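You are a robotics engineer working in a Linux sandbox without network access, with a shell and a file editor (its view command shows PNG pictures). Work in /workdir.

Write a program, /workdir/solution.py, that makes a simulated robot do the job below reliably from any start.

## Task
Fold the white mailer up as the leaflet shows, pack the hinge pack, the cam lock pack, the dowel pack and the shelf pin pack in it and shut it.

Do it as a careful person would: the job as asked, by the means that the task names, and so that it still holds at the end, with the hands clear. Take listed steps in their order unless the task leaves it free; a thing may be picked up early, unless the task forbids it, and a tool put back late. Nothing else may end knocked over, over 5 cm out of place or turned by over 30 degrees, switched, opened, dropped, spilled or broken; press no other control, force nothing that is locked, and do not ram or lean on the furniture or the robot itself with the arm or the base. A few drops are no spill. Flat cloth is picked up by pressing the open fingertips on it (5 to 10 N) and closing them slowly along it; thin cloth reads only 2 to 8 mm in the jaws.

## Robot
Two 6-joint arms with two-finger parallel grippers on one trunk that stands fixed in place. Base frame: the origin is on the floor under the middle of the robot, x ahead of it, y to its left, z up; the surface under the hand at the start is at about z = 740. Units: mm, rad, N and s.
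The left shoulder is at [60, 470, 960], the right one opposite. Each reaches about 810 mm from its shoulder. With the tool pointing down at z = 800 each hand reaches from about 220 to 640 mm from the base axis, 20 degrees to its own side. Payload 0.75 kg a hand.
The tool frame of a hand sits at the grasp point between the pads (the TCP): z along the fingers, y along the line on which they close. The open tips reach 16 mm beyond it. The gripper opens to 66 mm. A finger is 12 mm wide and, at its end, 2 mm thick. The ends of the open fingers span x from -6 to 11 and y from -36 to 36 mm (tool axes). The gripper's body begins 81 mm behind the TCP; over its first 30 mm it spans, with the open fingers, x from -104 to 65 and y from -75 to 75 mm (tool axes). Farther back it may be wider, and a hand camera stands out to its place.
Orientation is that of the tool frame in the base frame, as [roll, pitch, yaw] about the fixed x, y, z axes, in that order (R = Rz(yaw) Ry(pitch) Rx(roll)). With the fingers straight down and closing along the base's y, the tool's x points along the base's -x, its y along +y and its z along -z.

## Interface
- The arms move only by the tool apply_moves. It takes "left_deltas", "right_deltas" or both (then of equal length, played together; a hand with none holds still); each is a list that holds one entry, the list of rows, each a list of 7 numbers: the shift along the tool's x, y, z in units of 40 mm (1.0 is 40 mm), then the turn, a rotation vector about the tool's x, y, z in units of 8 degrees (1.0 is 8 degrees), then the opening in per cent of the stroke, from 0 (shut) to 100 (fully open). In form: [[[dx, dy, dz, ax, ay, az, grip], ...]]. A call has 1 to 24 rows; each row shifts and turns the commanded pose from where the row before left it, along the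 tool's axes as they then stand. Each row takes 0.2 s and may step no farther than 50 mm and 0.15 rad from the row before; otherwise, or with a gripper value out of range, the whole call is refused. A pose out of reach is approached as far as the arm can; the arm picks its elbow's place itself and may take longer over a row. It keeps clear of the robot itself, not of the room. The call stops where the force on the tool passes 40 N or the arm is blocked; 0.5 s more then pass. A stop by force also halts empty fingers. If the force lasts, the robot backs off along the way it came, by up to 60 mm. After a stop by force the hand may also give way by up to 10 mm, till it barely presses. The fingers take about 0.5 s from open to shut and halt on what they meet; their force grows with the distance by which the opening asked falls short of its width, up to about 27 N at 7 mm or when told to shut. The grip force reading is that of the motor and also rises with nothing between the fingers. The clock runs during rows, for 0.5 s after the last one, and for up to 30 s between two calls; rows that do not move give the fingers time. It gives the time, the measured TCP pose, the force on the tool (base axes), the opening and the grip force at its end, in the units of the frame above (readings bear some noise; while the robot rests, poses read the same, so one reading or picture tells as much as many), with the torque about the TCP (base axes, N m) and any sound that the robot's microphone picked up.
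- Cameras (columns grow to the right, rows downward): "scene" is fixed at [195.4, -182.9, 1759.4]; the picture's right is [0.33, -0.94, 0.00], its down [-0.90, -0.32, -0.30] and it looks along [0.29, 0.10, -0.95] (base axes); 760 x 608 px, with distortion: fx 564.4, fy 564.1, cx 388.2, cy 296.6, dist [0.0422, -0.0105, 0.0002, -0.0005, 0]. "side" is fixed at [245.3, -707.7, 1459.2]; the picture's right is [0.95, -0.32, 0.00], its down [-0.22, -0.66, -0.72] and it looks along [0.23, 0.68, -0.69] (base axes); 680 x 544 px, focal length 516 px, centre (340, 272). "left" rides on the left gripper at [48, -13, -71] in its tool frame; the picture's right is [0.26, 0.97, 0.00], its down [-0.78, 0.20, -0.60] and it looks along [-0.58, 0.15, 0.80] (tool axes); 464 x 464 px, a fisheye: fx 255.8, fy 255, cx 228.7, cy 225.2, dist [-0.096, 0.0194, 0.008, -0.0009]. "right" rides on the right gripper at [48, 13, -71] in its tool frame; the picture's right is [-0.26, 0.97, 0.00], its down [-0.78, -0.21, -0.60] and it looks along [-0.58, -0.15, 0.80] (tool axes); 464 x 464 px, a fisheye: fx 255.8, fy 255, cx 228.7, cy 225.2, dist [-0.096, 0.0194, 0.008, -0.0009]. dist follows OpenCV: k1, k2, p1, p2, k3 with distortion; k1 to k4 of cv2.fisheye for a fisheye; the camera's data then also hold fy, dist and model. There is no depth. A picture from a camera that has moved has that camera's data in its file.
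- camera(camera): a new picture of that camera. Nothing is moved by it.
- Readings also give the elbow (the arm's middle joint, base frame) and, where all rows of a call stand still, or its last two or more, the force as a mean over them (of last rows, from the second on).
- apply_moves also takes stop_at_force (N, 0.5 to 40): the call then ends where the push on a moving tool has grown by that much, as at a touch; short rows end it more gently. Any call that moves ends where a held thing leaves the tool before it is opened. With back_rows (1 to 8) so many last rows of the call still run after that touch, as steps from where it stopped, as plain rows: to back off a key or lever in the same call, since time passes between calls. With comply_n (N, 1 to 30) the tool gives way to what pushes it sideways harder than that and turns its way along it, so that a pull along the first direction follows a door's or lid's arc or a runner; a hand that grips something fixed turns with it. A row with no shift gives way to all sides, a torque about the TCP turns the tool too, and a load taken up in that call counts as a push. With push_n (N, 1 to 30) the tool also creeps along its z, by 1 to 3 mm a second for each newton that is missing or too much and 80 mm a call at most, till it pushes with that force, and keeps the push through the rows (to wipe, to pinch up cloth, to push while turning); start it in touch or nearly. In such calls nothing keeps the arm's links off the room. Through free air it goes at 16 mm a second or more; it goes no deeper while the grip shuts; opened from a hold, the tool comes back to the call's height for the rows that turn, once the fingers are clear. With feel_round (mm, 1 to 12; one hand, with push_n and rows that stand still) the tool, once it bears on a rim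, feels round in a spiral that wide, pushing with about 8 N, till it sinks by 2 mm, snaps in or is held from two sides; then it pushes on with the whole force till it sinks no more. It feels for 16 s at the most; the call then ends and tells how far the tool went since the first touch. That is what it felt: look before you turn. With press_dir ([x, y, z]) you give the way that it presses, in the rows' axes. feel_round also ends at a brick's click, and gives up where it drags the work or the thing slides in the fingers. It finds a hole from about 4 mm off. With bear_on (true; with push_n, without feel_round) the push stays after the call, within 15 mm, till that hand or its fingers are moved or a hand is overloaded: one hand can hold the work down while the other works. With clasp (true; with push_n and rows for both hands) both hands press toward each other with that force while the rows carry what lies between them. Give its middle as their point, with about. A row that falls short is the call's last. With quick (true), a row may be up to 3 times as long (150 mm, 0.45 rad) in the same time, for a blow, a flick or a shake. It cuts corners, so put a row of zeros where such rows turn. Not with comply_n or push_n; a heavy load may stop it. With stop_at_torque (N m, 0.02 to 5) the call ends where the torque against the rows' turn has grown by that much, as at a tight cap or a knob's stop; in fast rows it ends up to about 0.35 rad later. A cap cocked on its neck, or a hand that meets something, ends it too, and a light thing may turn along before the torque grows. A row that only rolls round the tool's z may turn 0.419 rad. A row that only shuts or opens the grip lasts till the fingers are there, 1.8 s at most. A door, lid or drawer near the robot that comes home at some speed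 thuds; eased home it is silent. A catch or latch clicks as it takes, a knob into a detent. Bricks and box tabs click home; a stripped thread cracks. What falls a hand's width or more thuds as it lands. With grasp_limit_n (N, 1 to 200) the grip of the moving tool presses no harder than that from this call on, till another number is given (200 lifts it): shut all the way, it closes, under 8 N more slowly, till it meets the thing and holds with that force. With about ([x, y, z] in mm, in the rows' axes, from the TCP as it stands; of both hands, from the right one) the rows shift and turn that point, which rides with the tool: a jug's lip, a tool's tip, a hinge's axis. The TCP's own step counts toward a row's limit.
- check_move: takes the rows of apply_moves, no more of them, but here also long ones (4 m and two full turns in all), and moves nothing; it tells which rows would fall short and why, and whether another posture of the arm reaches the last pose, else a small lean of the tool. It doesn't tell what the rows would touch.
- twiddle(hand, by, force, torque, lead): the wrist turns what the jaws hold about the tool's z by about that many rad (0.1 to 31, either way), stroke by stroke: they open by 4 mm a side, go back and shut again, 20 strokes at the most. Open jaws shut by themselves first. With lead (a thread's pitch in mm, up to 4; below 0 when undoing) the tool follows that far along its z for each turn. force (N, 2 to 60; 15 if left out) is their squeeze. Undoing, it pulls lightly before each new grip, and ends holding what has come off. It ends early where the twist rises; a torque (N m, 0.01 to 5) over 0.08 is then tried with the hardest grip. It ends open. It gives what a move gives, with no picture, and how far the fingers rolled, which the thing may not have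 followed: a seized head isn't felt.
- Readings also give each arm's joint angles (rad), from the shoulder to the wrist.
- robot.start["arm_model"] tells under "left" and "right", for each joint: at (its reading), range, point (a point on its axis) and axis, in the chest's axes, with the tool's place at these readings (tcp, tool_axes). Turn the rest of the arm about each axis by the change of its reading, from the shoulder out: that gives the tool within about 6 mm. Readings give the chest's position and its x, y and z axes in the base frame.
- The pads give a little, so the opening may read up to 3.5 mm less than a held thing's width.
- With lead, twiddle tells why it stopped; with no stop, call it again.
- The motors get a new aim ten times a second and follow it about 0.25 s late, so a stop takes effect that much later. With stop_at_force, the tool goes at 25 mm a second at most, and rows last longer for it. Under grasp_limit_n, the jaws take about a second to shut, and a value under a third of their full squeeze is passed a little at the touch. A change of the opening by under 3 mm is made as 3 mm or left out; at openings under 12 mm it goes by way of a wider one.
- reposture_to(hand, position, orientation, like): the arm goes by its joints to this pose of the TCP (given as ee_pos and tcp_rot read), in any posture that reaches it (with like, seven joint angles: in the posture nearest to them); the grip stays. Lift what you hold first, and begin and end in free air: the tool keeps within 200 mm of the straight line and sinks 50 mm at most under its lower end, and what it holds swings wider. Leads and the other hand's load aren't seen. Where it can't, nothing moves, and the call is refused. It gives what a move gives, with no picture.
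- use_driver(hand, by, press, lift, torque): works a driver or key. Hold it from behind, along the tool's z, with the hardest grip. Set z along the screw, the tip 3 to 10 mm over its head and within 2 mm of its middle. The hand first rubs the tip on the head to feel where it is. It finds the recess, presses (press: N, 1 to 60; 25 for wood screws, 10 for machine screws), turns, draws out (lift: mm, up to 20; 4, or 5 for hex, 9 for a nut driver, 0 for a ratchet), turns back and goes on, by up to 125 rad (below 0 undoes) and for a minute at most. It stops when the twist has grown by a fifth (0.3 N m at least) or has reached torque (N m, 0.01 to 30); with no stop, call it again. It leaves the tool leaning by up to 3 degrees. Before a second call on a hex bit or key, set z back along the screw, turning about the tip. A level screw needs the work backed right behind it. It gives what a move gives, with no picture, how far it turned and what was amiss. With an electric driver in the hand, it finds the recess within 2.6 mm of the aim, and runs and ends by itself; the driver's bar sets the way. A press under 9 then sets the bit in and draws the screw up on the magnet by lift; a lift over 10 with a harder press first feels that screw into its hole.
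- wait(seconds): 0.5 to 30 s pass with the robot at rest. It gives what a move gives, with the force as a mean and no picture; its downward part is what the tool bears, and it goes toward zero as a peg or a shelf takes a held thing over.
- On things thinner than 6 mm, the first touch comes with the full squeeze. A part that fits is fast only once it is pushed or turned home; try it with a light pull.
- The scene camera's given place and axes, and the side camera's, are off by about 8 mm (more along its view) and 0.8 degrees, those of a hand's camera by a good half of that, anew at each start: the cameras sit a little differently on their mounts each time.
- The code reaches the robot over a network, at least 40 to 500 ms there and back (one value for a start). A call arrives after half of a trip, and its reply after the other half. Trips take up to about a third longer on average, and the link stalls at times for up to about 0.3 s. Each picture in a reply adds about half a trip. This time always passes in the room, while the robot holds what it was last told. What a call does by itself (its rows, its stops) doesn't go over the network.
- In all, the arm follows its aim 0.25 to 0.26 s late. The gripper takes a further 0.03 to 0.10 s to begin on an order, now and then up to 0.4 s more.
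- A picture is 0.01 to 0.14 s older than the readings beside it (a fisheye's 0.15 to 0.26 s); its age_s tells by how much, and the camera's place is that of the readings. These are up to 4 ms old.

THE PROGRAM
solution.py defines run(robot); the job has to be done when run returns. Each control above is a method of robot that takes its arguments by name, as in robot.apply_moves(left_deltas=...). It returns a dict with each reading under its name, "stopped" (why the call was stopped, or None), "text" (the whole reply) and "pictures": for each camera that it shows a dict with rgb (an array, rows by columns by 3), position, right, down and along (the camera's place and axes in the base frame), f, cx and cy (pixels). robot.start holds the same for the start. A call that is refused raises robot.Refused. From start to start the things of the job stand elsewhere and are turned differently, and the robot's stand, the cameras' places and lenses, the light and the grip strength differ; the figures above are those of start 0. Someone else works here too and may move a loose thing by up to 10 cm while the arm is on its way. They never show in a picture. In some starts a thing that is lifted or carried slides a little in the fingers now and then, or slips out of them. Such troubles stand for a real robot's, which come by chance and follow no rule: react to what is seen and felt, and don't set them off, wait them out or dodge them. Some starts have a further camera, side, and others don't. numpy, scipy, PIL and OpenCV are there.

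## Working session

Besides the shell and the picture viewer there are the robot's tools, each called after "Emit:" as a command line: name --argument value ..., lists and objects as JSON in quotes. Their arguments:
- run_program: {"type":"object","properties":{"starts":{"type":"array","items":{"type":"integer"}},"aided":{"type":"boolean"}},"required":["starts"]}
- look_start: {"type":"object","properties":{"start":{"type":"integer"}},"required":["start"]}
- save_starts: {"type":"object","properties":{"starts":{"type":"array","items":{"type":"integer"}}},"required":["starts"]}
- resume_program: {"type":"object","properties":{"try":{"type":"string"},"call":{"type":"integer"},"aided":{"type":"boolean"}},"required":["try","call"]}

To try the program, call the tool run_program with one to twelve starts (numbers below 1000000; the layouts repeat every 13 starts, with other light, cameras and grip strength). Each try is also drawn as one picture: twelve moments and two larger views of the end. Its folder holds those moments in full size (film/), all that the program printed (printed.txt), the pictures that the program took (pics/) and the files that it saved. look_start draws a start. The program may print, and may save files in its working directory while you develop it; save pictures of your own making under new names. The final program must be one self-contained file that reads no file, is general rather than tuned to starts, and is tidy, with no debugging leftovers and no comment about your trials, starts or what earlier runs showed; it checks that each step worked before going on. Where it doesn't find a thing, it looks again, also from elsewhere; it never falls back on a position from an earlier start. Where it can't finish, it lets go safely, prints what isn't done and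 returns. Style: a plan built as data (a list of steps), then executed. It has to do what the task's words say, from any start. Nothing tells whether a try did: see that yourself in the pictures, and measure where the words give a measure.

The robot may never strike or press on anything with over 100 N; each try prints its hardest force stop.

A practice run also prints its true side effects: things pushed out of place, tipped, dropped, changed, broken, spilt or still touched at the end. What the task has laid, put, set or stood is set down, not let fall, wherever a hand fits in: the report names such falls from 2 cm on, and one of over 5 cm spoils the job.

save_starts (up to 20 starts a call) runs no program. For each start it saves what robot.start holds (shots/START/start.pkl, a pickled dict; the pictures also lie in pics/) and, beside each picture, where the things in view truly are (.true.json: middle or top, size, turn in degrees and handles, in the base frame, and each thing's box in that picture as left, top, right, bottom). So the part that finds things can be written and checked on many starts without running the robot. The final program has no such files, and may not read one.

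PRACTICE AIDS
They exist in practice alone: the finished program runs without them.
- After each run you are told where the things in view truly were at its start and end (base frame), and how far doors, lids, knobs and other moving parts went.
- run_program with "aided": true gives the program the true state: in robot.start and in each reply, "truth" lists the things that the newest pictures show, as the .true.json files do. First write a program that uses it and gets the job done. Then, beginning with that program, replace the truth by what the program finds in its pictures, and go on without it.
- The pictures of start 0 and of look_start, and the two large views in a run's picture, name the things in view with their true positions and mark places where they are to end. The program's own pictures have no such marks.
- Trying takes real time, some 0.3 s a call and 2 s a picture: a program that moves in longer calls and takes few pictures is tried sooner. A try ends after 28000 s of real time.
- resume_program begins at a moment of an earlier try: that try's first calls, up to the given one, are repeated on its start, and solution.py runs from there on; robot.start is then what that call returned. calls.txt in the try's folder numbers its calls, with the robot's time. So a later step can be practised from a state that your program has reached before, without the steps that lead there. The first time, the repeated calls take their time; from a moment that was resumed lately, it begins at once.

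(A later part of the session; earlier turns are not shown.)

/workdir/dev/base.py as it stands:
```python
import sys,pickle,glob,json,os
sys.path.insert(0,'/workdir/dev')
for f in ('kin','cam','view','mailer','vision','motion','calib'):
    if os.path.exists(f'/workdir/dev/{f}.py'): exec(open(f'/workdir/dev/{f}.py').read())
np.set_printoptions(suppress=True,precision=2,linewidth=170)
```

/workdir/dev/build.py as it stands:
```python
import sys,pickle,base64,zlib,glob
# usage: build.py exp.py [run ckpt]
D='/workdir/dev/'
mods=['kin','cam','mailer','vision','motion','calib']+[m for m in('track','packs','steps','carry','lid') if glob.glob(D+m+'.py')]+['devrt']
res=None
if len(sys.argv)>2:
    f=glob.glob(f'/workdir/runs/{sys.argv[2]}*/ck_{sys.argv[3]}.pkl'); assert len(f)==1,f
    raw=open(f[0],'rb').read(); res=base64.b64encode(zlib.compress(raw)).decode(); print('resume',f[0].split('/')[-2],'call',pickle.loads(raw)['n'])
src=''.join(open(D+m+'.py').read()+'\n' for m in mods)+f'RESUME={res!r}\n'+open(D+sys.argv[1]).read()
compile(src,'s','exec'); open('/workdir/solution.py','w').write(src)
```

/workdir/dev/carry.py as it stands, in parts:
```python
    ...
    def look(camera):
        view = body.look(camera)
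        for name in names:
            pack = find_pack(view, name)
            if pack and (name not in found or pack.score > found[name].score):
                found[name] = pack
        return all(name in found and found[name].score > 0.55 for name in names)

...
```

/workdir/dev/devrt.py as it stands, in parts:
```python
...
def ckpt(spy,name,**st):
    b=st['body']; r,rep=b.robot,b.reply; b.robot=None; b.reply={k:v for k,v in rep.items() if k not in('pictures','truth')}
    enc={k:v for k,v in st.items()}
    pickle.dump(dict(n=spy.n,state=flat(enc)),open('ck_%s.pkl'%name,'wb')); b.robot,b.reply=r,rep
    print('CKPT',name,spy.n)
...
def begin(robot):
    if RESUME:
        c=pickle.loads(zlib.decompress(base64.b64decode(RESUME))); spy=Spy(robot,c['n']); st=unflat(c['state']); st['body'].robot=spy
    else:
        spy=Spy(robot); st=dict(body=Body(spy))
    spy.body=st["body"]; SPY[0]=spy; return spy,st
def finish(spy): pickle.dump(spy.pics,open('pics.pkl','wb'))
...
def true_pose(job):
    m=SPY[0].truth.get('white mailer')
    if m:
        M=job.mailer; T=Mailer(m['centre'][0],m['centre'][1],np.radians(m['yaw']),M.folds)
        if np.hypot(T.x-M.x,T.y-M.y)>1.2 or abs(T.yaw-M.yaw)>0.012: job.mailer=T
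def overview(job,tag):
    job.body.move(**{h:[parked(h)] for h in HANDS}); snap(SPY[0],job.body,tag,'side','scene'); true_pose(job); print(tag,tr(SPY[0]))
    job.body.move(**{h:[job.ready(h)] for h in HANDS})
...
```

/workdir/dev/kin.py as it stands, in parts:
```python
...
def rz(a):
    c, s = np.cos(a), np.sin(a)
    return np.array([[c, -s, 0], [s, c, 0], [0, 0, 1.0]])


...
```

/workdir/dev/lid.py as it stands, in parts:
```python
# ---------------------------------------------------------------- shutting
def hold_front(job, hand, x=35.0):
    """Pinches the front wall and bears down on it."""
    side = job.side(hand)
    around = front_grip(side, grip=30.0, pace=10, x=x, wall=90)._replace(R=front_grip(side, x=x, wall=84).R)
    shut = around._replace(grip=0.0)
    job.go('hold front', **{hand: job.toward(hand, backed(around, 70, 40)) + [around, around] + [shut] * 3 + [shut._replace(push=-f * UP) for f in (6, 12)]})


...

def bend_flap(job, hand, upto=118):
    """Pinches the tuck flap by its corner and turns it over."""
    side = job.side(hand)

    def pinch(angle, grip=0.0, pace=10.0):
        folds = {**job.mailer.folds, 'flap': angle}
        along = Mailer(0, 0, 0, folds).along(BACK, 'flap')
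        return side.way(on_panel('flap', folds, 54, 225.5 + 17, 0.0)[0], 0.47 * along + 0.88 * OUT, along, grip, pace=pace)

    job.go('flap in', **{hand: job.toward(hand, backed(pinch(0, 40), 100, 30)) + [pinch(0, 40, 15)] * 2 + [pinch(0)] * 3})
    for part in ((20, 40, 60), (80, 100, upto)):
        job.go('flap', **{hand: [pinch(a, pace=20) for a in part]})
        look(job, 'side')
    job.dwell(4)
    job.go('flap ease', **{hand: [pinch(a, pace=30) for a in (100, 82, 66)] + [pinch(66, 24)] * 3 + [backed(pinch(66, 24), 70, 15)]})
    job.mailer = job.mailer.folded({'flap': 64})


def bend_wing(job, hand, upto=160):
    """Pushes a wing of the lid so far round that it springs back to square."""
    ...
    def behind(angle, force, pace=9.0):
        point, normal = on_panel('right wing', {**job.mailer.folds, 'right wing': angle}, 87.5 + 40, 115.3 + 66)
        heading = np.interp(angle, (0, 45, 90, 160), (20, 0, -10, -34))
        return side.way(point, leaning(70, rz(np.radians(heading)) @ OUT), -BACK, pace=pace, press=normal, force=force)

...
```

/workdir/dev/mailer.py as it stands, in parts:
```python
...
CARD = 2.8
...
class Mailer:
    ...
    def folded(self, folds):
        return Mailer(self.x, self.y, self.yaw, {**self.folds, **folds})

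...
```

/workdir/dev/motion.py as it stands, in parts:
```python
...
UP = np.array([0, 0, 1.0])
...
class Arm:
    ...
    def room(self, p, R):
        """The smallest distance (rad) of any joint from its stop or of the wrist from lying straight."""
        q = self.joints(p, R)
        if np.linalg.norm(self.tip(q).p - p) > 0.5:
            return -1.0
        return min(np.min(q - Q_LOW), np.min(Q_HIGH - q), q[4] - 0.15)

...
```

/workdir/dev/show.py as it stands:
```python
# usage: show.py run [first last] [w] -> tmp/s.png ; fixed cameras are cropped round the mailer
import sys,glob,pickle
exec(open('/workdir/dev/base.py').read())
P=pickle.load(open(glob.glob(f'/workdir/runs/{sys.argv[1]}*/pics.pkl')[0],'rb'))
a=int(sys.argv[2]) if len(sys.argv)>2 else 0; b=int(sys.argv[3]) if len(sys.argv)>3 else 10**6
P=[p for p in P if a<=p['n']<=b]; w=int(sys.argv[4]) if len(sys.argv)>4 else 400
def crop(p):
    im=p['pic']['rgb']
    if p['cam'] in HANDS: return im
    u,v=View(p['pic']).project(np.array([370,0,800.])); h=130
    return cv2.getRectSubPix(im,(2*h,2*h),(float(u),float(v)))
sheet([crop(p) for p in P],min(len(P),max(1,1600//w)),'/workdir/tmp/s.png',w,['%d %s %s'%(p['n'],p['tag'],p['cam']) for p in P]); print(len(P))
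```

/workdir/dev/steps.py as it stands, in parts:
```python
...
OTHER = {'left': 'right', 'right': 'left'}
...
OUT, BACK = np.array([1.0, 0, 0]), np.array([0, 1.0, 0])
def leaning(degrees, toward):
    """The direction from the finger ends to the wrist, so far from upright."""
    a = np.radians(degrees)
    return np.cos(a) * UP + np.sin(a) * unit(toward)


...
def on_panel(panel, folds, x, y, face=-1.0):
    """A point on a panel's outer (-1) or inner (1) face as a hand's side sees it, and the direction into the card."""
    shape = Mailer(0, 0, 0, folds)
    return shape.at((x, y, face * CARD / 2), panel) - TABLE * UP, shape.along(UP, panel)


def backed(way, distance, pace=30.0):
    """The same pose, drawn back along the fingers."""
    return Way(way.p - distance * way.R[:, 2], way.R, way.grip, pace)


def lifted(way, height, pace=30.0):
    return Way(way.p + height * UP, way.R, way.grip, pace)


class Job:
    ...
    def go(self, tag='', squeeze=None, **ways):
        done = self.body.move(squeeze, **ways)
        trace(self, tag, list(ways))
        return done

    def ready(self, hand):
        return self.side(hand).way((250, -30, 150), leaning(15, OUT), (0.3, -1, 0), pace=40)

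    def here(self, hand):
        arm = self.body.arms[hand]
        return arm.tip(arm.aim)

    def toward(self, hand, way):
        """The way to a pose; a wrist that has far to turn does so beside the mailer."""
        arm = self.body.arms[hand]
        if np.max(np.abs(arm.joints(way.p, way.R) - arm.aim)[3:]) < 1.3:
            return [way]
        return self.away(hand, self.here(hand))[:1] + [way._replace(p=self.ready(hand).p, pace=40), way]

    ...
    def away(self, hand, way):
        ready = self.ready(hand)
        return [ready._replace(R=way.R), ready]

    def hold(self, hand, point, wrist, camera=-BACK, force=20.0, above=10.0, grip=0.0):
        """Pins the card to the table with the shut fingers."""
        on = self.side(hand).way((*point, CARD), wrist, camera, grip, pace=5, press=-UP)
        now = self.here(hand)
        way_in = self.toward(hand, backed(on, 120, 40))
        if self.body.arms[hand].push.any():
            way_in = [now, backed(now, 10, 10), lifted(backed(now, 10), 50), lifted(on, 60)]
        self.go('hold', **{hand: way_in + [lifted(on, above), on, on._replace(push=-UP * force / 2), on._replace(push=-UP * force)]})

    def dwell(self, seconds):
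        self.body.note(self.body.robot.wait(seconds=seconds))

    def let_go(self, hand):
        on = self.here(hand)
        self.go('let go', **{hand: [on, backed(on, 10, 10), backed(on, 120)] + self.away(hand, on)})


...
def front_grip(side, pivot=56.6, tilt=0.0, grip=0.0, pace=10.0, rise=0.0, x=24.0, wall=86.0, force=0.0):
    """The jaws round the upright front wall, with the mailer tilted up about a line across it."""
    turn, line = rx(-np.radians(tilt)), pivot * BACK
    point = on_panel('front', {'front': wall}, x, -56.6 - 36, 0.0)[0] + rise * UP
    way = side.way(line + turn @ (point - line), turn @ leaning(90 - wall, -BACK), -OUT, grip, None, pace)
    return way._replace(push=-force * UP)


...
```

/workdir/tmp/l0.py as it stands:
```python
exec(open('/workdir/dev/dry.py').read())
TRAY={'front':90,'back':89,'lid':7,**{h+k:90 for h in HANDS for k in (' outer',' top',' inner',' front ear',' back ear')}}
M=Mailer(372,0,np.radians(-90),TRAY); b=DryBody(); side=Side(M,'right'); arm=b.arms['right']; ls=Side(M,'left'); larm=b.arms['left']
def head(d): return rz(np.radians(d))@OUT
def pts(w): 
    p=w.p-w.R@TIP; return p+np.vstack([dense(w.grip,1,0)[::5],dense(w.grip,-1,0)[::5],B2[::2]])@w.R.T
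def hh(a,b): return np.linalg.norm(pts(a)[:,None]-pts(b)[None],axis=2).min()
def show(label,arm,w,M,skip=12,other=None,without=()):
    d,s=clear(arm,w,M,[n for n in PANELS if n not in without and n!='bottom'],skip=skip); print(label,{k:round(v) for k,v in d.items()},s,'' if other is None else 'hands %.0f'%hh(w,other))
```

View /workdir/tmp/s.png

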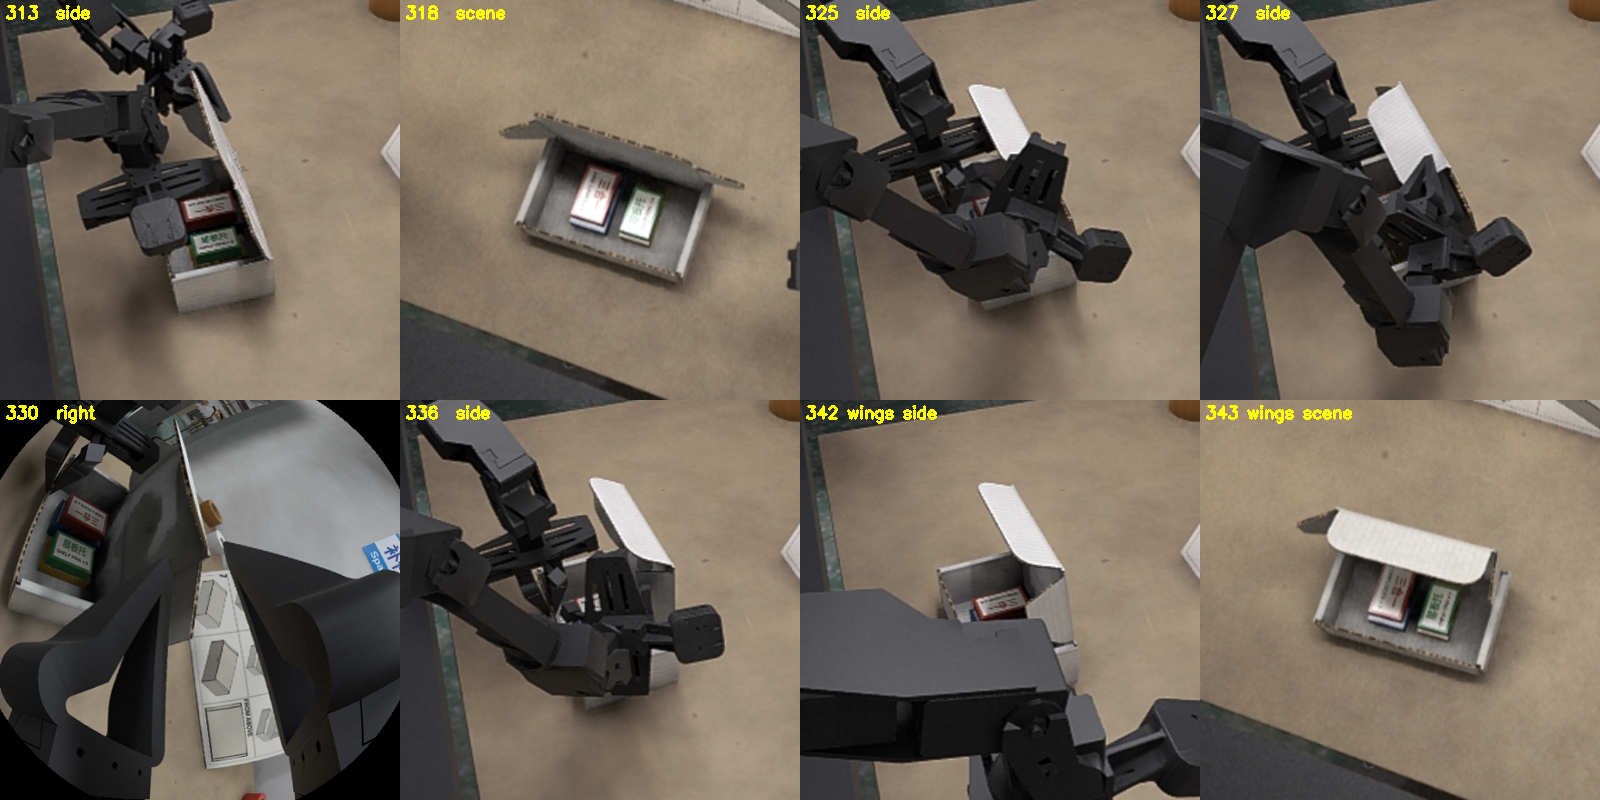

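```bash
cd /workdir; python3 - <<'E'
s=open('/workdir/dev/lid.py').read()
a=s.index('def hold_front'); b=s.index('def bend_flap')
s=s[:a]+'''def under_flap(side, x):
    """The way to the front wall beneath the overhanging flap."""
    return [side.way((x, y, z), leaning(lean, -BACK), rz(np.radians(turn)) @ -OUT, 32.0, pace=pace)
            for y, z, lean, turn, pace in ((-80, 80, 22, TURN, 40), (-62, 76, 24, TURN, 12), (-57, 48, 16, TURN * 0.6, 12))]


def hold_front(job, hand, x=35.0):
    """Pinches the front wall and bears down on it."""
    side = job.side(hand)
    around, way_in = front_grip(side, grip=32.0, x=x, wall=92), under_flap(side, x)
    shut = around._replace(grip=0.0)
    job.go('hold front', **{hand: job.toward(hand, way_in[0]) + way_in[1:] + [around] + [shut] * 3 + [shut._replace(push=-f * UP) for f in (7, 14)]})


def duck_out(job, hand, x=35.0):
    on, way_out = job.here(hand)._replace(grip=32.0), under_flap(job.side(hand), x)[::-1]
    job.go('duck out', **{hand: [on._replace(grip=14.0), on, on] + way_out + job.away(hand, way_out[-1])})


TURN = 12
'''+s[b:]
s=s.replace("upto=118","upto=94").replace("((20, 40, 60), (80, 100, upto))","((20, 40, 60), (80, upto))").replace("for a in (100, 82, 66)] + [pinch(66, 24)] * 3 + [backed(pinch(66, 24), 70, 15)]","for a in (75, 52)] + [pinch(52, 24)] * 3 + [backed(pinch(52, 24), 70, 15)]").replace("{'flap': 64}","{'flap': 52}")
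s=s.replace("""        point, normal = on_panel('right wing', {**job.mailer.folds, 'right wing': angle}, 87.5 + 40, 115.3 + 66)""","""        lid = job.mailer.folds['lid'] + force * 3.6 * np.cos(np.radians(angle * 0.9))
        point, normal = on_panel('right wing', {**job.mailer.folds, 'lid': lid, 'right wing': angle}, 87.5 + 43, 115.3 + 66)""")
s+='''

def pin_side(job, hand, force=22.0):
    job.hold(hand, (95.5, -10), leaning(42, OUT), force=force, level=62.0)


def corner_grip(side, lid, flap, lean, grip=None, pace=8.0, force=0.0, x=5.0):
    """One finger on the lid near its front crease; the other on the tuck flap, or clear of it at a given opening."""
    folds = {'back': 90, 'lid': lid, 'flap': flap}
    top, normal = on_panel('lid', folds, x, 225.5 - 20)
    if grip is None:
        across = on_panel('flap', folds, x, 225.5 + 32)[0] - top
        grip, lean = np.linalg.norm(across), np.degrees(np.arctan2(-across[2], -across[1]))
    wrist = leaning(lean, -BACK) + 0.25 * OUT
    across = -np.cos(np.radians(lean)) * BACK - np.sin(np.radians(lean)) * UP
    way = side.way(top, wrist, np.cross(across, wrist), grip, -across, pace)
    return way._replace(push=side.axes @ normal * force)
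'''
open('/workdir/dev/lid.py','w').write(s)
s=open('/workdir/dev/steps.py').read()
s=s.replace("force=20.0, above=10.0, grip=0.0):","force=20.0, above=10.0, grip=0.0, level=CARD):").replace("way((*point, CARD), wrist, camera, grip, pace=5","way((*point, level), wrist, camera, grip, pace=5")
open('/workdir/dev/steps.py','w').write(s)
E
cat > tmp/l3.py <<'E'
exec(open('/workdir/tmp/l0.py').read())
for TURN in (-12,12): print([round(arm.room(w.p,w.R),2) for w in under_flap(side,35)])
pin=ls.way((95.5,-10,62),leaning(42,OUT),-BACK,press=-UP)
W={'left wing':88,'right wing':88,'back':90}
for lid in (7,30,50,70,90): show('pin %d'%lid,larm,pin,M.folded({**W,'lid':lid,'flap':60 if lid<60 else 110}))
for lid,flap,lean,g in ((-8,58,-8,66),(7,58,-5,66),(25,58,0,66),(40,58,8,66),(52,58,12,66),(52,62,0,None),(54,90,0,None),(56,118,0,None),(64,116,0,None),(71,110,0,None),(75,100,25,60),(90,90,20,60)):
    w=corner_grip(side,lid,flap,lean,g); S=M.folded({**W,'lid':lid,'flap':flap}); wr=side.axes.T@-w.R[:,2]
    tip=on_panel('flap',S.folds,0,277)[0]
    show('%d %d grip %.0f lean %.0f cam %s tip %s'%(lid,flap,w.grip,np.degrees(np.arctan2(-wr[1],wr[2])),(side.axes.T@w.R[:,0]).round(1),tip[1:].round()),arm,w,S,other=pin,skip=6)
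E
python3 tmp/l3.py
```

```text
[np.float64(0.05), np.float64(0.05), np.float64(0.01)]
[np.float64(0.17), np.float64(0.16), np.float64(0.26)]
pin 7 {'fing': 11, 'body': 20, 'tab': 81, 'room': 18, 'plat': 118} left outer/flap q[ 0.6  0.5  2.   1.3  0.6 -0.4] 
pin 30 {'fing': 8, 'body': 33, 'tab': 81, 'room': 18, 'plat': 118} left wing/lid q[ 0.6  0.5  2.   1.3  0.6 -0.4] 
pin 50 {'fing': 8, 'body': 39, 'tab': 81, 'room': 18, 'plat': 118} left wing/lid q[ 0.6  0.5  2.   1.3  0.6 -0.4] 
pin 70 {'fing': 9, 'body': 54, 'tab': 81, 'room': 18, 'plat': 118} left wing/lid q[ 0.6  0.5  2.   1.3  0.6 -0.4] 
pin 90 {'fing': 11, 'body': 75, 'tab': 81, 'room': 18, 'plat': 118} left outer/left outer q[ 0.6  0.5  2.   1.3  0.6 -0.4] 
-8 58 grip 66 lean -8 cam [-1.   0.   0.2] tip [ 33. 203.] {'fing': 0, 'body': 32, 'tab': 216, 'room': 16, 'plat': 166} lid/flap q[0.8 0.8 0.8 0.3 1.4 2.4] hands 92
7 58 grip 66 lean -5 cam [-1.   0.   0.2] tip [ -3. 193.] {'fing': 1, 'body': 42, 'tab': 217, 'room': 21, 'plat': 145} lid/flap q[0.9 0.7 1.  0.2 1.3 2.4] hands 90
25 58 grip 66 lean 0 cam [-1.   0.   0.2] tip [-41. 168.] {'fing': 2, 'body': 55, 'tab': 209, 'room': 24, 'plat': 115} lid/flap q[0.9 0.6 1.2 0.2 1.1 2.5] hands 85
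40 58 grip 66 lean 8 cam [-1.  -0.   0.2] tip [-65. 139.] {'fing': 1, 'body': 61, 'tab': 188, 'room': 19, 'plat': 87} flap/lid q[1.  0.5 1.4 0.  0.9 2.6] hands 78
52 58 grip 66 lean 12 cam [-1.  -0.1  0.2] tip [-79. 112.] {'fing': 0, 'body': 63, 'tab': 170, 'room': 15, 'plat': 68} flap/lid q[ 1.1  0.5  1.5 -0.1  0.8  2.7] hands 74
52 62 grip 46 lean 1 cam [-1.  -0.   0.2] tip [-78. 108.] {'fing': 3, 'body': 66, 'tab': 182, 'room': 23, 'plat': 98} lid/lid q[1.  0.6 1.4 0.2 1.  2.5] hands 75
54 90 grip 40 lean 21 cam [-1.  -0.1  0.2] tip [-64.  84.] {'fing': 2, 'body': 61, 'tab': 156, 'room': 8, 'plat': 59} lid/lid q[ 1.1  0.5  1.6 -0.3  0.7  2.9] hands 74
56 118 grip 31 lean 44 cam [-1.  -0.2  0.2] tip [-42.  71.] {'fing': 1, 'body': 58, 'tab': 106, 'room': 16, 'plat': 29} lid/lid q[ 1.2  0.5  1.7 -1.2  0.7 -2.7] hands 82
64 116 grip 32 lean 51 cam [-1.  -0.2  0.2] tip [-44.  57.] {'fing': 1, 'body': 58, 'tab': 80, 'room': 23, 'plat': 13} lid/lid q[ 1.3  0.6  1.8 -1.4  0.7 -2.4] hands 92
71 110 grip 34 lean 53 cam [-1.  -0.2  0.1] tip [-48.  44.] {'fing': 1, 'body': 59, 'tab': 65, 'room': 24, 'plat': 8} lid/lid q[ 1.3  0.6  1.8 -1.5  0.8 -2.3] hands 100
75 100 grip 60 lean 25 cam [-1.  -0.1  0.2] tip [-56.  37.] {'fing': 3, 'body': 65, 'tab': 115, 'room': -3, 'plat': 25} lid/lid q[ 1.2  0.5  1.7 -0.6  0.6  3.1] hands 84
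90 90 grip 60 lean 20 cam [-1.  -0.1  0.2] tip [-55.   9.] {'fing': 4, 'body': 67, 'tab': 103, 'room': 2, 'plat': 22} lid/right outer q[ 1.2  0.6  1.7 -0.4  0.6  3. ] hands 85
```

```bash
cd /workdir; sed -i 's/np.cross(across, wrist), grip/np.cross(wrist, across), grip/; s/force=0.0, x=5.0/force=0.0, x=15.0/' dev/lid.py; python3 tmp/l3.py | tail -12 | cut -c1-200
cat >> dev/lid.py <<'E'


def shut_lid(job, hand):
    side, lid = job.side(hand), job.mailer.folds['lid']
    pin_side(job, OTHER[hand])
    behind = corner_grip(side, lid - 12, 0, -8, 66.0, 12)
    job.go('behind', **{hand: job.toward(hand, lifted(behind, 70, 40)) + [behind]})
    for angle, lean in ((18, -3), (26, 0), (34, 4), (43, 8), (52, 12)):
        job.go('lid', **{hand: [corner_grip(side, angle, 0, lean, 66.0, force=2.5)]})
        if angle in (34, 52): look(job, 'scene', hand)
    for angle, flap in ((52, 62), (54, 90), (56, 118), (63, 116), (69, 111)):
        job.go('tuck', **{hand: [corner_grip(side, angle, flap, 0, pace=6, force=2.5)] * 2})
        look(job, hand)
    for angle, lean, grip, force in ((72, 25, 44, 3), (80, 15, 50, 4), (90, 10, 50, 6), (90, 10, 50, 12)):
        job.go('down', **{hand: [corner_grip(side, angle, 0, lean, grip, 6, force)]})
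        look(job, hand)
    job.dwell(5)
    job.go('off', **{hand: [corner_grip(side, 90, 0, 10, 50), lifted(corner_grip(side, 90, 0, 10, 50), 60, 6)]})
    look(job, hand)
    job.go('away', **{hand: job.away(hand, job.here(hand))})
    job.let_go(OTHER[hand])
E
cat > dev/exp30.py <<'E'
def run(robot):
    spy,st=begin(robot); b=st['body']; job=Job(b,st['M'])
    try:
        hold_front(job,'right'); bend_wing(job,'left'); job.go('away',left=[job.ready('left')]); duck_out(job,'right'); look(job,'scene'); true_pose(job); ckpt(spy,'wings',body=b,M=job.mailer)
        shut_lid(job,'right')
        overview(job,'shut'); ckpt(spy,'shut',body=b,M=job.mailer)
    finally: finish(spy)
E
cd dev; python3 build.py exp30.py 057 wings
```

```text
-8 58 grip 66 lean -8 cam [ 1.  -0.  -0.2] tip [ 33. 203.] {'fing': 0, 'body': 17, 'tab': 205, 'room': 17, 'plat': 166} lid/flap q[ 0.8  0.8  0.9  0.3  1.4 -0.8] hands 91
7 58 grip 66 lean -5 cam [ 1.  -0.  -0.2] tip [ -3. 193.] {'fing': 1, 'body': 26, 'tab': 206, 'room': 21, 'plat': 146} lid/flap q[ 0.9  0.7  1.1  0.2  1.3 -0.7] hands 87
25 58 grip 66 lean 0 cam [ 1.  -0.  -0.2] tip [-41. 168.] {'fing': 2, 'body': 37, 'tab': 198, 'room': 25, 'plat': 115} lid/flap q[ 0.9  0.6  1.3  0.2  1.1 -0.7] hands 80
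40 58 grip 66 lean 8 cam [ 1.   0.  -0.2] tip [-65. 139.] {'fing': 1, 'body': 42, 'tab': 177, 'room': 28, 'plat': 86} flap/lid q[ 1.   0.5  1.5  0.   0.9 -0.6] hands 69
52 58 grip 66 lean 12 cam [ 1.   0.1 -0.2] tip [-79. 112.] {'fing': 0, 'body': 43, 'tab': 158, 'room': 25, 'plat': 68} flap/lid q[ 1.1  0.5  1.6 -0.1  0.8 -0.5] hands 60
52 62 grip 46 lean 1 cam [ 1.   0.  -0.2] tip [-78. 108.] {'fing': 3, 'body': 46, 'tab': 172, 'room': 26, 'plat': 98} lid/lid q[ 1.   0.6  1.4  0.2  1.  -0.7] hands 62
54 90 grip 40 lean 21 cam [ 1.   0.1 -0.2] tip [-64.  84.] {'fing': 2, 'body': 42, 'tab': 148, 'room': 21, 'plat': 60} lid/lid q[ 1.1  0.5  1.6 -0.3  0.7 -0.3] hands 60
56 118 grip 31 lean 44 cam [ 1.   0.2 -0.2] tip [-42.  71.] {'fing': 1, 'body': 38, 'tab': 106, 'room': 20, 'plat': 29} lid/lid q[ 1.2  0.5  1.8 -1.2  0.7  0.5] hands 76
64 116 grip 32 lean 51 cam [ 1.   0.2 -0.2] tip [-44.  57.] {'fing': 1, 'body': 39, 'tab': 81, 'room': 23, 'plat': 12} lid/lid q[ 1.3  0.6  1.8 -1.4  0.7  0.7] hands 89
71 110 grip 34 lean 53 cam [ 1.   0.2 -0.1] tip [-48.  44.] {'fing': 1, 'body': 39, 'tab': 66, 'room': 24, 'plat': 7} lid/lid q[ 1.3  0.6  1.8 -1.5  0.8  0.8] hands 88
75 100 grip 60 lean 25 cam [ 1.   0.1 -0.2] tip [-56.  37.] {'fing': 3, 'body': 46, 'tab': 110, 'room': 17, 'plat': 25} lid/lid q[ 1.2  0.5  1.7 -0.6  0.6 -0. ] hands 67
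90 90 grip 60 lean 20 cam [ 1.   0.1 -0.2] tip [-55.   9.] {'fing': 4, 'body': 50, 'tab': 94, 'room': 16, 'plat': 22} lid/right outer q[ 1.2  0.6  1.7 -0.4  0.5 -0.1] hands 64
resume 057_start0 call 344
```

Emit:
resume_program --try "057_start0" --call 344 --aided true

```text
start 0: the program ran to its end; ended at 1372 s after 54 calls; force stops 0; side effects: none; picture: runs/058_start0/film.png
truly, at the start (base frame, mm): white mailer middle [339.0, -84.0, 741.0], turned -121.0 degrees; hinge pack middle [683.0, 164.0, 751.0], turned 13.0 degrees; white mailer inside top [342.0, -86.0, 743.0], turned -121.0 degrees; cam lock pack middle [479.0, 331.0, 749.0], turned 121.0 degrees; dowel pack middle [385.0, -405.0, 749.0], turned -13.0 degrees; shelf pin pack middle [567.0, -364.0, 748.0], turned 8.0 degrees; white mailer left front ear middle [329.0, 62.0, 741.0], turned to -0.0 degrees (shut 90.0, open 0.0); white mailer left outer wall middle [406.0, 25.0, 741.0], turned to -0.0 degrees (shut 90.0, open 0.0); white mailer left wall top middle [423.0, 53.0, 741.0], turned to 0.0 degrees (shut 90.0, open 0.0); white mailer left inner wall middle [440.0, 81.0, 741.0], turned to 0.0 degrees (shut 90.0, open 0.0); white mailer front wall middle [266.0, -39.0, 741.0], turned to 0.0 degrees (shut 90.0, open 0.0); white mailer right back ear middle [348.0, -231.0, 741.0], turned to 0.0 degrees (shut 90.0, open 0.0); white mailer left back ear middle [474.0, -26.0, 741.0], turned to 0.0 degrees (shut 90.0, open 0.0); white mailer right outer wall middle [272.0, -193.0, 741.0], turned to -0.0 degrees (shut 90.0, open 0.0); white mailer right lid wing middle [428.0, -266.0, 741.0], turned to 0.0 degrees (shut 90.0, open 0.0); white mailer back wall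 middle [412.0, -129.0, 741.0], turned to -0.0 degrees (shut 90.0, open 0.0)
truly, at the end (base frame, mm): white mailer middle [391.0, -293.0, 741.0], turned -143.0 degrees; hinge pack middle [418.0, -273.0, 754.0], turned -51.0 degrees; cam lock pack middle [420.0, -272.0, 774.0], turned 129.0 degrees; dowel pack middle [373.0, -310.0, 752.0], turned 129.0 degrees; shelf pin pack middle [374.0, -307.0, 769.0], turned -50.0 degrees; white mailer right lid wing middle [322.0, -348.0, 827.0], turned to 87.4 degrees (shut 90.0, open 0.0); white mailer right wall top middle [314.0, -350.0, 801.0], turned to 89.6 degrees (shut 90.0, open 0.0); white mailer right outer wall middle [312.0, -352.0, 771.0], turned to 89.5 degrees (shut 90.0, open 0.0); white mailer right inner wall middle [318.0, -347.0, 772.0], turned to 89.7 degrees (shut 90.0, open 0.0); white mailer right back ear middle [334.0, -375.0, 770.0], turned to 89.5 degrees (shut 90.0, open 0.0); white mailer tuck flap middle [375.0, -271.0, 906.0], turned to -21.2 degrees (shut 90.0, open 0.0); white mailer lid middle [403.0, -308.0, 841.0], turned to 42.8 degrees (shut 90.0, open 0.0); white mailer front wall middle [357.0, -248.0, 771.0], turned to 90.6 degrees (shut 90.0, open 0.0); white mailer back wall middle [425.0, -338.0, 771.0], turned to 89.6 degrees (shut 90.0, open 0.0); white mailer left lid wing middle [460.0, -245.0, 827.0], turned to 99.0 degrees (shut 90.0, open 0.0); white mailer left wall top middle [467.0, -236.0, 801.0], turned to 89.3 degrees (shut 90.0, open 0.0)
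truly, parts that move: white mailer left front ear turns from 90 (shut) to 0 (open) degrees: -0 at the start, -0 to -0 on the way, -0 at the end; white mailer left outer wall turns from 90 (shut) to 0 (open) degrees: -0 at the start, -0 to 90 on the way, 89.5 at the end; white mailer left wall top turns from 90 (shut) to 0 (open) degrees: 0 at the start, 0 to 90.3 on the way, 89.3 at the end; white mailer left inner wall turns from 90 (shut) to 0 (open) degrees: 0 at the start, 0 to 89.7 on the way, 89.7 at the end; white mailer front wall turns from 90 (shut) to 0 (open) degrees: 0 at the start, 0 to 91.2 on the way, 90.6 at the end; white mailer right back ear turns from 90 (shut) to 0 (open) degrees: 0 at the start, 0 to 89.5 on the way, 89.5 at the end; white mailer left back ear turns from 90 (shut) to 0 (open) degrees: 0 at the start, 0 to 89.5 on the way, 89.5 at the end; white mailer right outer wall turns from 90 (shut) to 0 (open) degrees: -0 at the start, -0 to 89.5 on the way, 89.5 at the end
4 rfe=90 rlw=88 rwt=91 tf=58
370 tuck | r [ 16.7 -29.4 130.4] e[ 1.7  7.4 13.9] F[ 7.5 -3.9 14.4] o65  M[373.0, 1.0, 741.0] -89.0 t0 bw=91 fw=91 liw=89 llw=99 low=90 lwt=90 lid=33 rlw=86 rwt=90 tf=60
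372 tuck | r [ 16.7 -25.3 118.7] e[ 1.7  8.7 11.6] F[-1.1  4.3  9.5] o57  M[372.0, 1.0, 741.0] -89.0 t0 fw=91 liw=89 llw=99 low=90 lwt=90 lid=34 riw=90 rlw=86 rwt=90 tf=83
375 tuck | r [ 14.9 -26.1 104.6] e[-0.1  2.3  3.7] F[-4.5  3.7  3.2] o51  M[372.0, 1.0, 741.0] -89.0 t0 fw=91 liw=89 llw=99 low=90 lwt=90 lid=42 rfe=90 rlw=87 rwt=90 tf=98
377 tuck | r [ 14.7 -30.3  96.6] e[-0.3  3.   6.4] F[0.7 0.2 9.1] o51  M[372.0, 1.0, 741.0] -89.0 t0 fw=91 liw=89 llw=99 low=90 lwt=90 lid=48 riw=90 rlw=88 rwt=90 tf=98
379 tuck | r [ 14.5 -34.7  89.4] e[-0.5  2.7  8.7] F[ 2.6 -1.1 11.3] o52  M[372.0, 1.0, 741.0] -89.0 t0 fw=91 liw=89 llw=99 low=90 lwt=90 lid=53 riw=90 rlw=88 rwt=90 tf=95
382 down | r [ 13.6 -49.6  89. ] e[-1.4 -0.9  9. ] F[ 4.3 -4.6 12.2] o66  M[373.0, 2.0, 741.0] -89.0 t0 fw=91 liw=89 llw=99 low=90 lwt=90 lid=61 riw=90 rlw=88 rwt=90 tf=56
384 down | r [ 12.5 -45.   97.6] e[-2.5 11.2 26.9] F[ 14.7 -10.   28.4] o67  M[373.0, 2.0, 741.0] -88.0 t0 fw=91 liw=89 llw=99 low=90 lwt=90 lid=62 rfe=90 rlw=88 rwt=90 tf=50
   [386] ['stopped in row 5 (right hand): the held thing left the tool; the commanded pose is now the measured one']
386 down | r [ 13.1 -72.5  58. ] e[0. 0. 0.] F[ 2.3 -0.6  3. ] o50  M[379.0, 4.0, 741.0] -86.0 t0 fw=91 liw=90 llw=99 low=90 lwt=90 lid=90 rfe=90 rlw=89 rwt=90 tf=-12
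388 down | r [ 12.8 -72.   58.7] e[ -2.2 -13.7   1.6] F[ 8.4 -9.6 20.8] o50  M[379.0, 4.0, 741.0] -86.0 t0 fw=91 liw=90 llw=99 low=90 lwt=90 lid=91 rfe=90 rlw=89 rwt=90 tf=-14
391 off | r [ 16.1 -58.1 112.1] e[ 1.1  0.2 -5. ] F[-0.1  0.1 -2.3] o50  M[385.0, 5.0, 741.0] -84.0 t0 fw=91 liw=90 llw=99 low=90 lwt=90 lid=61 rfe=90 rlw=88 rwt=90 tf=3
393 away | r [249.4 -28.7 151.1] e[-0.6  1.3  1.1] F[ 0.6 -2.9  1.7] o2  M[394.0, -266.0, 741.0] -157.0 t0 bw=91 fw=91 llw=99 lwt=89 lid=54 rfe=90 riw=90 rlw=88 rwt=90 tf=-67
394 let go | l [-250.2  -28.7  150. ] e[-0.2  1.3 -0. ] F[-1.6 -0.4 -3.2] o0  M[394.0, -266.0, 741.0] -157.0 t0 bw=91 fw=91 llw=99 lwt=89 lid=54 rfe=90 riw=90 rlw=88 rwt=90 tf=-68
shut M[391.0, -293.0, 741.0] -143.0 t0 bw=90 fw=91 llw=99 lid=43 rbe=90 rfe=90 riw=90 rlw=87 row=90 rwt=90 tf=-21
   [398] ["right hand out of reach, approached as far as the arm can: row 6 (row 6: the arm would meet the robot's body; short by 13.0 mm and 0.052 rad)"]
CKPT shut 398
```

```bash
cd /workdir; cut -c1-200 runs/058_start0/printed.txt | head -19; python3 dev/show.py 058 355 385 320
```

```text
346 hold front | r [ 36.1 -54.8  38.5] e[1.1 0.5 1.1] F[-0.2 -0.8 16.1] o2  M[378.0, 3.0, 741.0] -86.0 t0 bw=89 fw=90 liw=89 lwt=90 lid=6 rbe=90 riw=90 rlw=84 row=90 rwt=90
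347 wing in | l [-123.1   76.2  128.8] e[0.1 0.7 0.4] F[-1.8 -5.4  2.7] o0  M[378.0, 3.0, 741.0] -86.0 t0 bw=89 fw=90 lbe=90 llw=29 lwt=90 rbe=90 riw=90 rlw=84 row=90 rwt=90
348 wing | l [-116.9    6.5  116.3] e[ 1.9 -6.6 -0.9] F[-0.6  4.2 -4.1] o0  M[378.0, 3.0, 741.0] -86.0 t0 fw=91 lbe=90 liw=89 llw=55 low=90 lwt=90 rbe=90 riw=90 row=90 rwt=90
349 wing | l [-67.9  18.7 128.3] e[0.8 2.9 4.1] F[-3.4 -1.8 -3.8] o0  M[378.0, 3.0, 741.0] -86.0 t0 fw=91 liw=89 llw=123 low=90 lwt=90 lid=4 riw=90 row=90 rwt=90 tf=60
350 wing | l [-50.8  48.3 128.7] e[-2.1  6.6  1.7] F[-3.3 -3.8  2.1] o0  M[378.0, 2.0, 741.0] -86.0 t0 fw=91 lbe=90 llw=167 lwt=90 rbe=90 riw=90 row=90 rwt=90 tf=60
354 wing back | l [-171.2    6.7  147.4] e[0.3 1.2 1.8] F[ 1.9  3.6 -2.7] o0  M[378.0, 2.0, 741.0] -86.0 t0 bw=89 fw=91 llw=99 lwt=90 lid=5 rbe=90 riw=90 rlw=84 row=90 rwt=90
355 away | l [-248.7  -29.   152.7] e[1.3 1.  2.7] F[1.  5.  0.2] o0  M[378.0, 2.0, 741.0] -86.0 t0 bw=89 fw=91 liw=89 lwt=90 lid=5 rbe=90 riw=90 rlw=84 row=90 rwt=90
357 duck out | r [250.9 -28.9 150.2] e[0.9 1.1 0.2] F[ 1.2 -4.  -0.4] o0  M[378.0, 2.0, 741.0] -86.0 t0 liw=89 llw=99 low=90 lwt=90 rbe=90 riw=90 rlw=84 row=90 rwt=90 tf=60
CKPT wings 358
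359 hold | l [-98.4  -9.2  60.9] e[-2.9  0.8 -2.4] F[ 1.3  2.  24.8] o0  M[378.0, 2.0, 742.0] -86.0 t0 bw=89 fw=91 liw=89 llw=99 low=90 lwt=90 lid=5 rlw=84 rwt=90 tf=60
360 behind | r [ 15.3  33.3 148.2] e[ 0.3  0.1 -6.2] F[-8.7  8.7 -0.4] o66  M[378.0, 2.0, 742.0] -86.0 t0 bw=89 fw=91 liw=89 llw=99 low=90 lwt=90 lid=5 rlw=84 rwt=90 tf=60
361 lid | r [ 14.9  -5.9 142. ] e[-0.1 -3.1 -6. ] F[-5.4  7.9 -1.1] o66  M[378.0, 2.0, 741.0] -86.0 t0 bw=91 fw=91 liw=89 llw=99 low=90 lwt=90 lid=20 rlw=84 rwt=90 tf=60
362 lid | r [ 15.2 -15.3 136.6] e[ 0.2 -0.6 -5.2] F[-5.2  7.4 -0.3] o66  M[378.0, 2.0, 741.0] -86.0 t0 bw=91 fw=91 liw=89 llw=99 low=90 lwt=90 lid=26 rlw=84 rwt=90 tf=60
363 lid | r [ 16.3 -23.1 132. ] e[ 1.3  2.5 -1.3] F[-6.2  7.7  1.3] o66  M[375.0, 2.0, 741.0] -87.0 t0 bw=91 fw=91 liw=89 llw=99 low=90 lwt=90 lid=30 rlw=84 rwt=90 tf=60
366 lid | r [ 17.1 -26.5 128.8] e[ 2.1 10.   6.4] F[-5.1  8.9  4.5] o66  M[373.0, 1.0, 741.0] -89.0 t0 bw=91 fw=91 liw=89 llw=99 low=90 lwt=90 lid=30 rlw=84 rwt=90 tf=60
367 lid | r [ 15.6 -42.3 113.6] e[0.6 3.5 3.7] F[-1.9  5.   5.4] o66  M[373.0, 1.0, 741.0] -89.0 t0 fw=91 liw=89 llw=99 low=90 lwt=90 lid=44 rfe=90 rlw=88 rwt=91 tf=58
370 tuck | r [ 16.7 -29.4 130.4] e[ 1.7  7.4 13.9] F[ 7.5 -3.9 14.4] o65  M[373.0, 1.0, 741.0] -89.0 t0 bw=91 fw=91 liw=89 llw=99 low=90 lwt=90 lid=33 rlw=86 rwt=90 tf=60
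372 tuck | r [ 16.7 -25.3 118.7] e[ 1.7  8.7 11.6] F[-1.1  4.3  9.5] o57  M[372.0, 1.0, 741.0] -89.0 t0 fw=91 liw=89 llw=99 low=90 lwt=90 lid=34 riw=90 rlw=86 rwt=90 tf=83
375 tuck | r [ 14.9 -26.1 104.6] e[-0.1  2.3  3.7] F[-4.5  3.7  3.2] o51  M[372.0, 1.0, 741.0] -89.0 t0 fw=91 liw=89 llw=99 low=90 lwt=90 lid=42 rfe=90 rlw=87 rwt=90 tf=98
12
```

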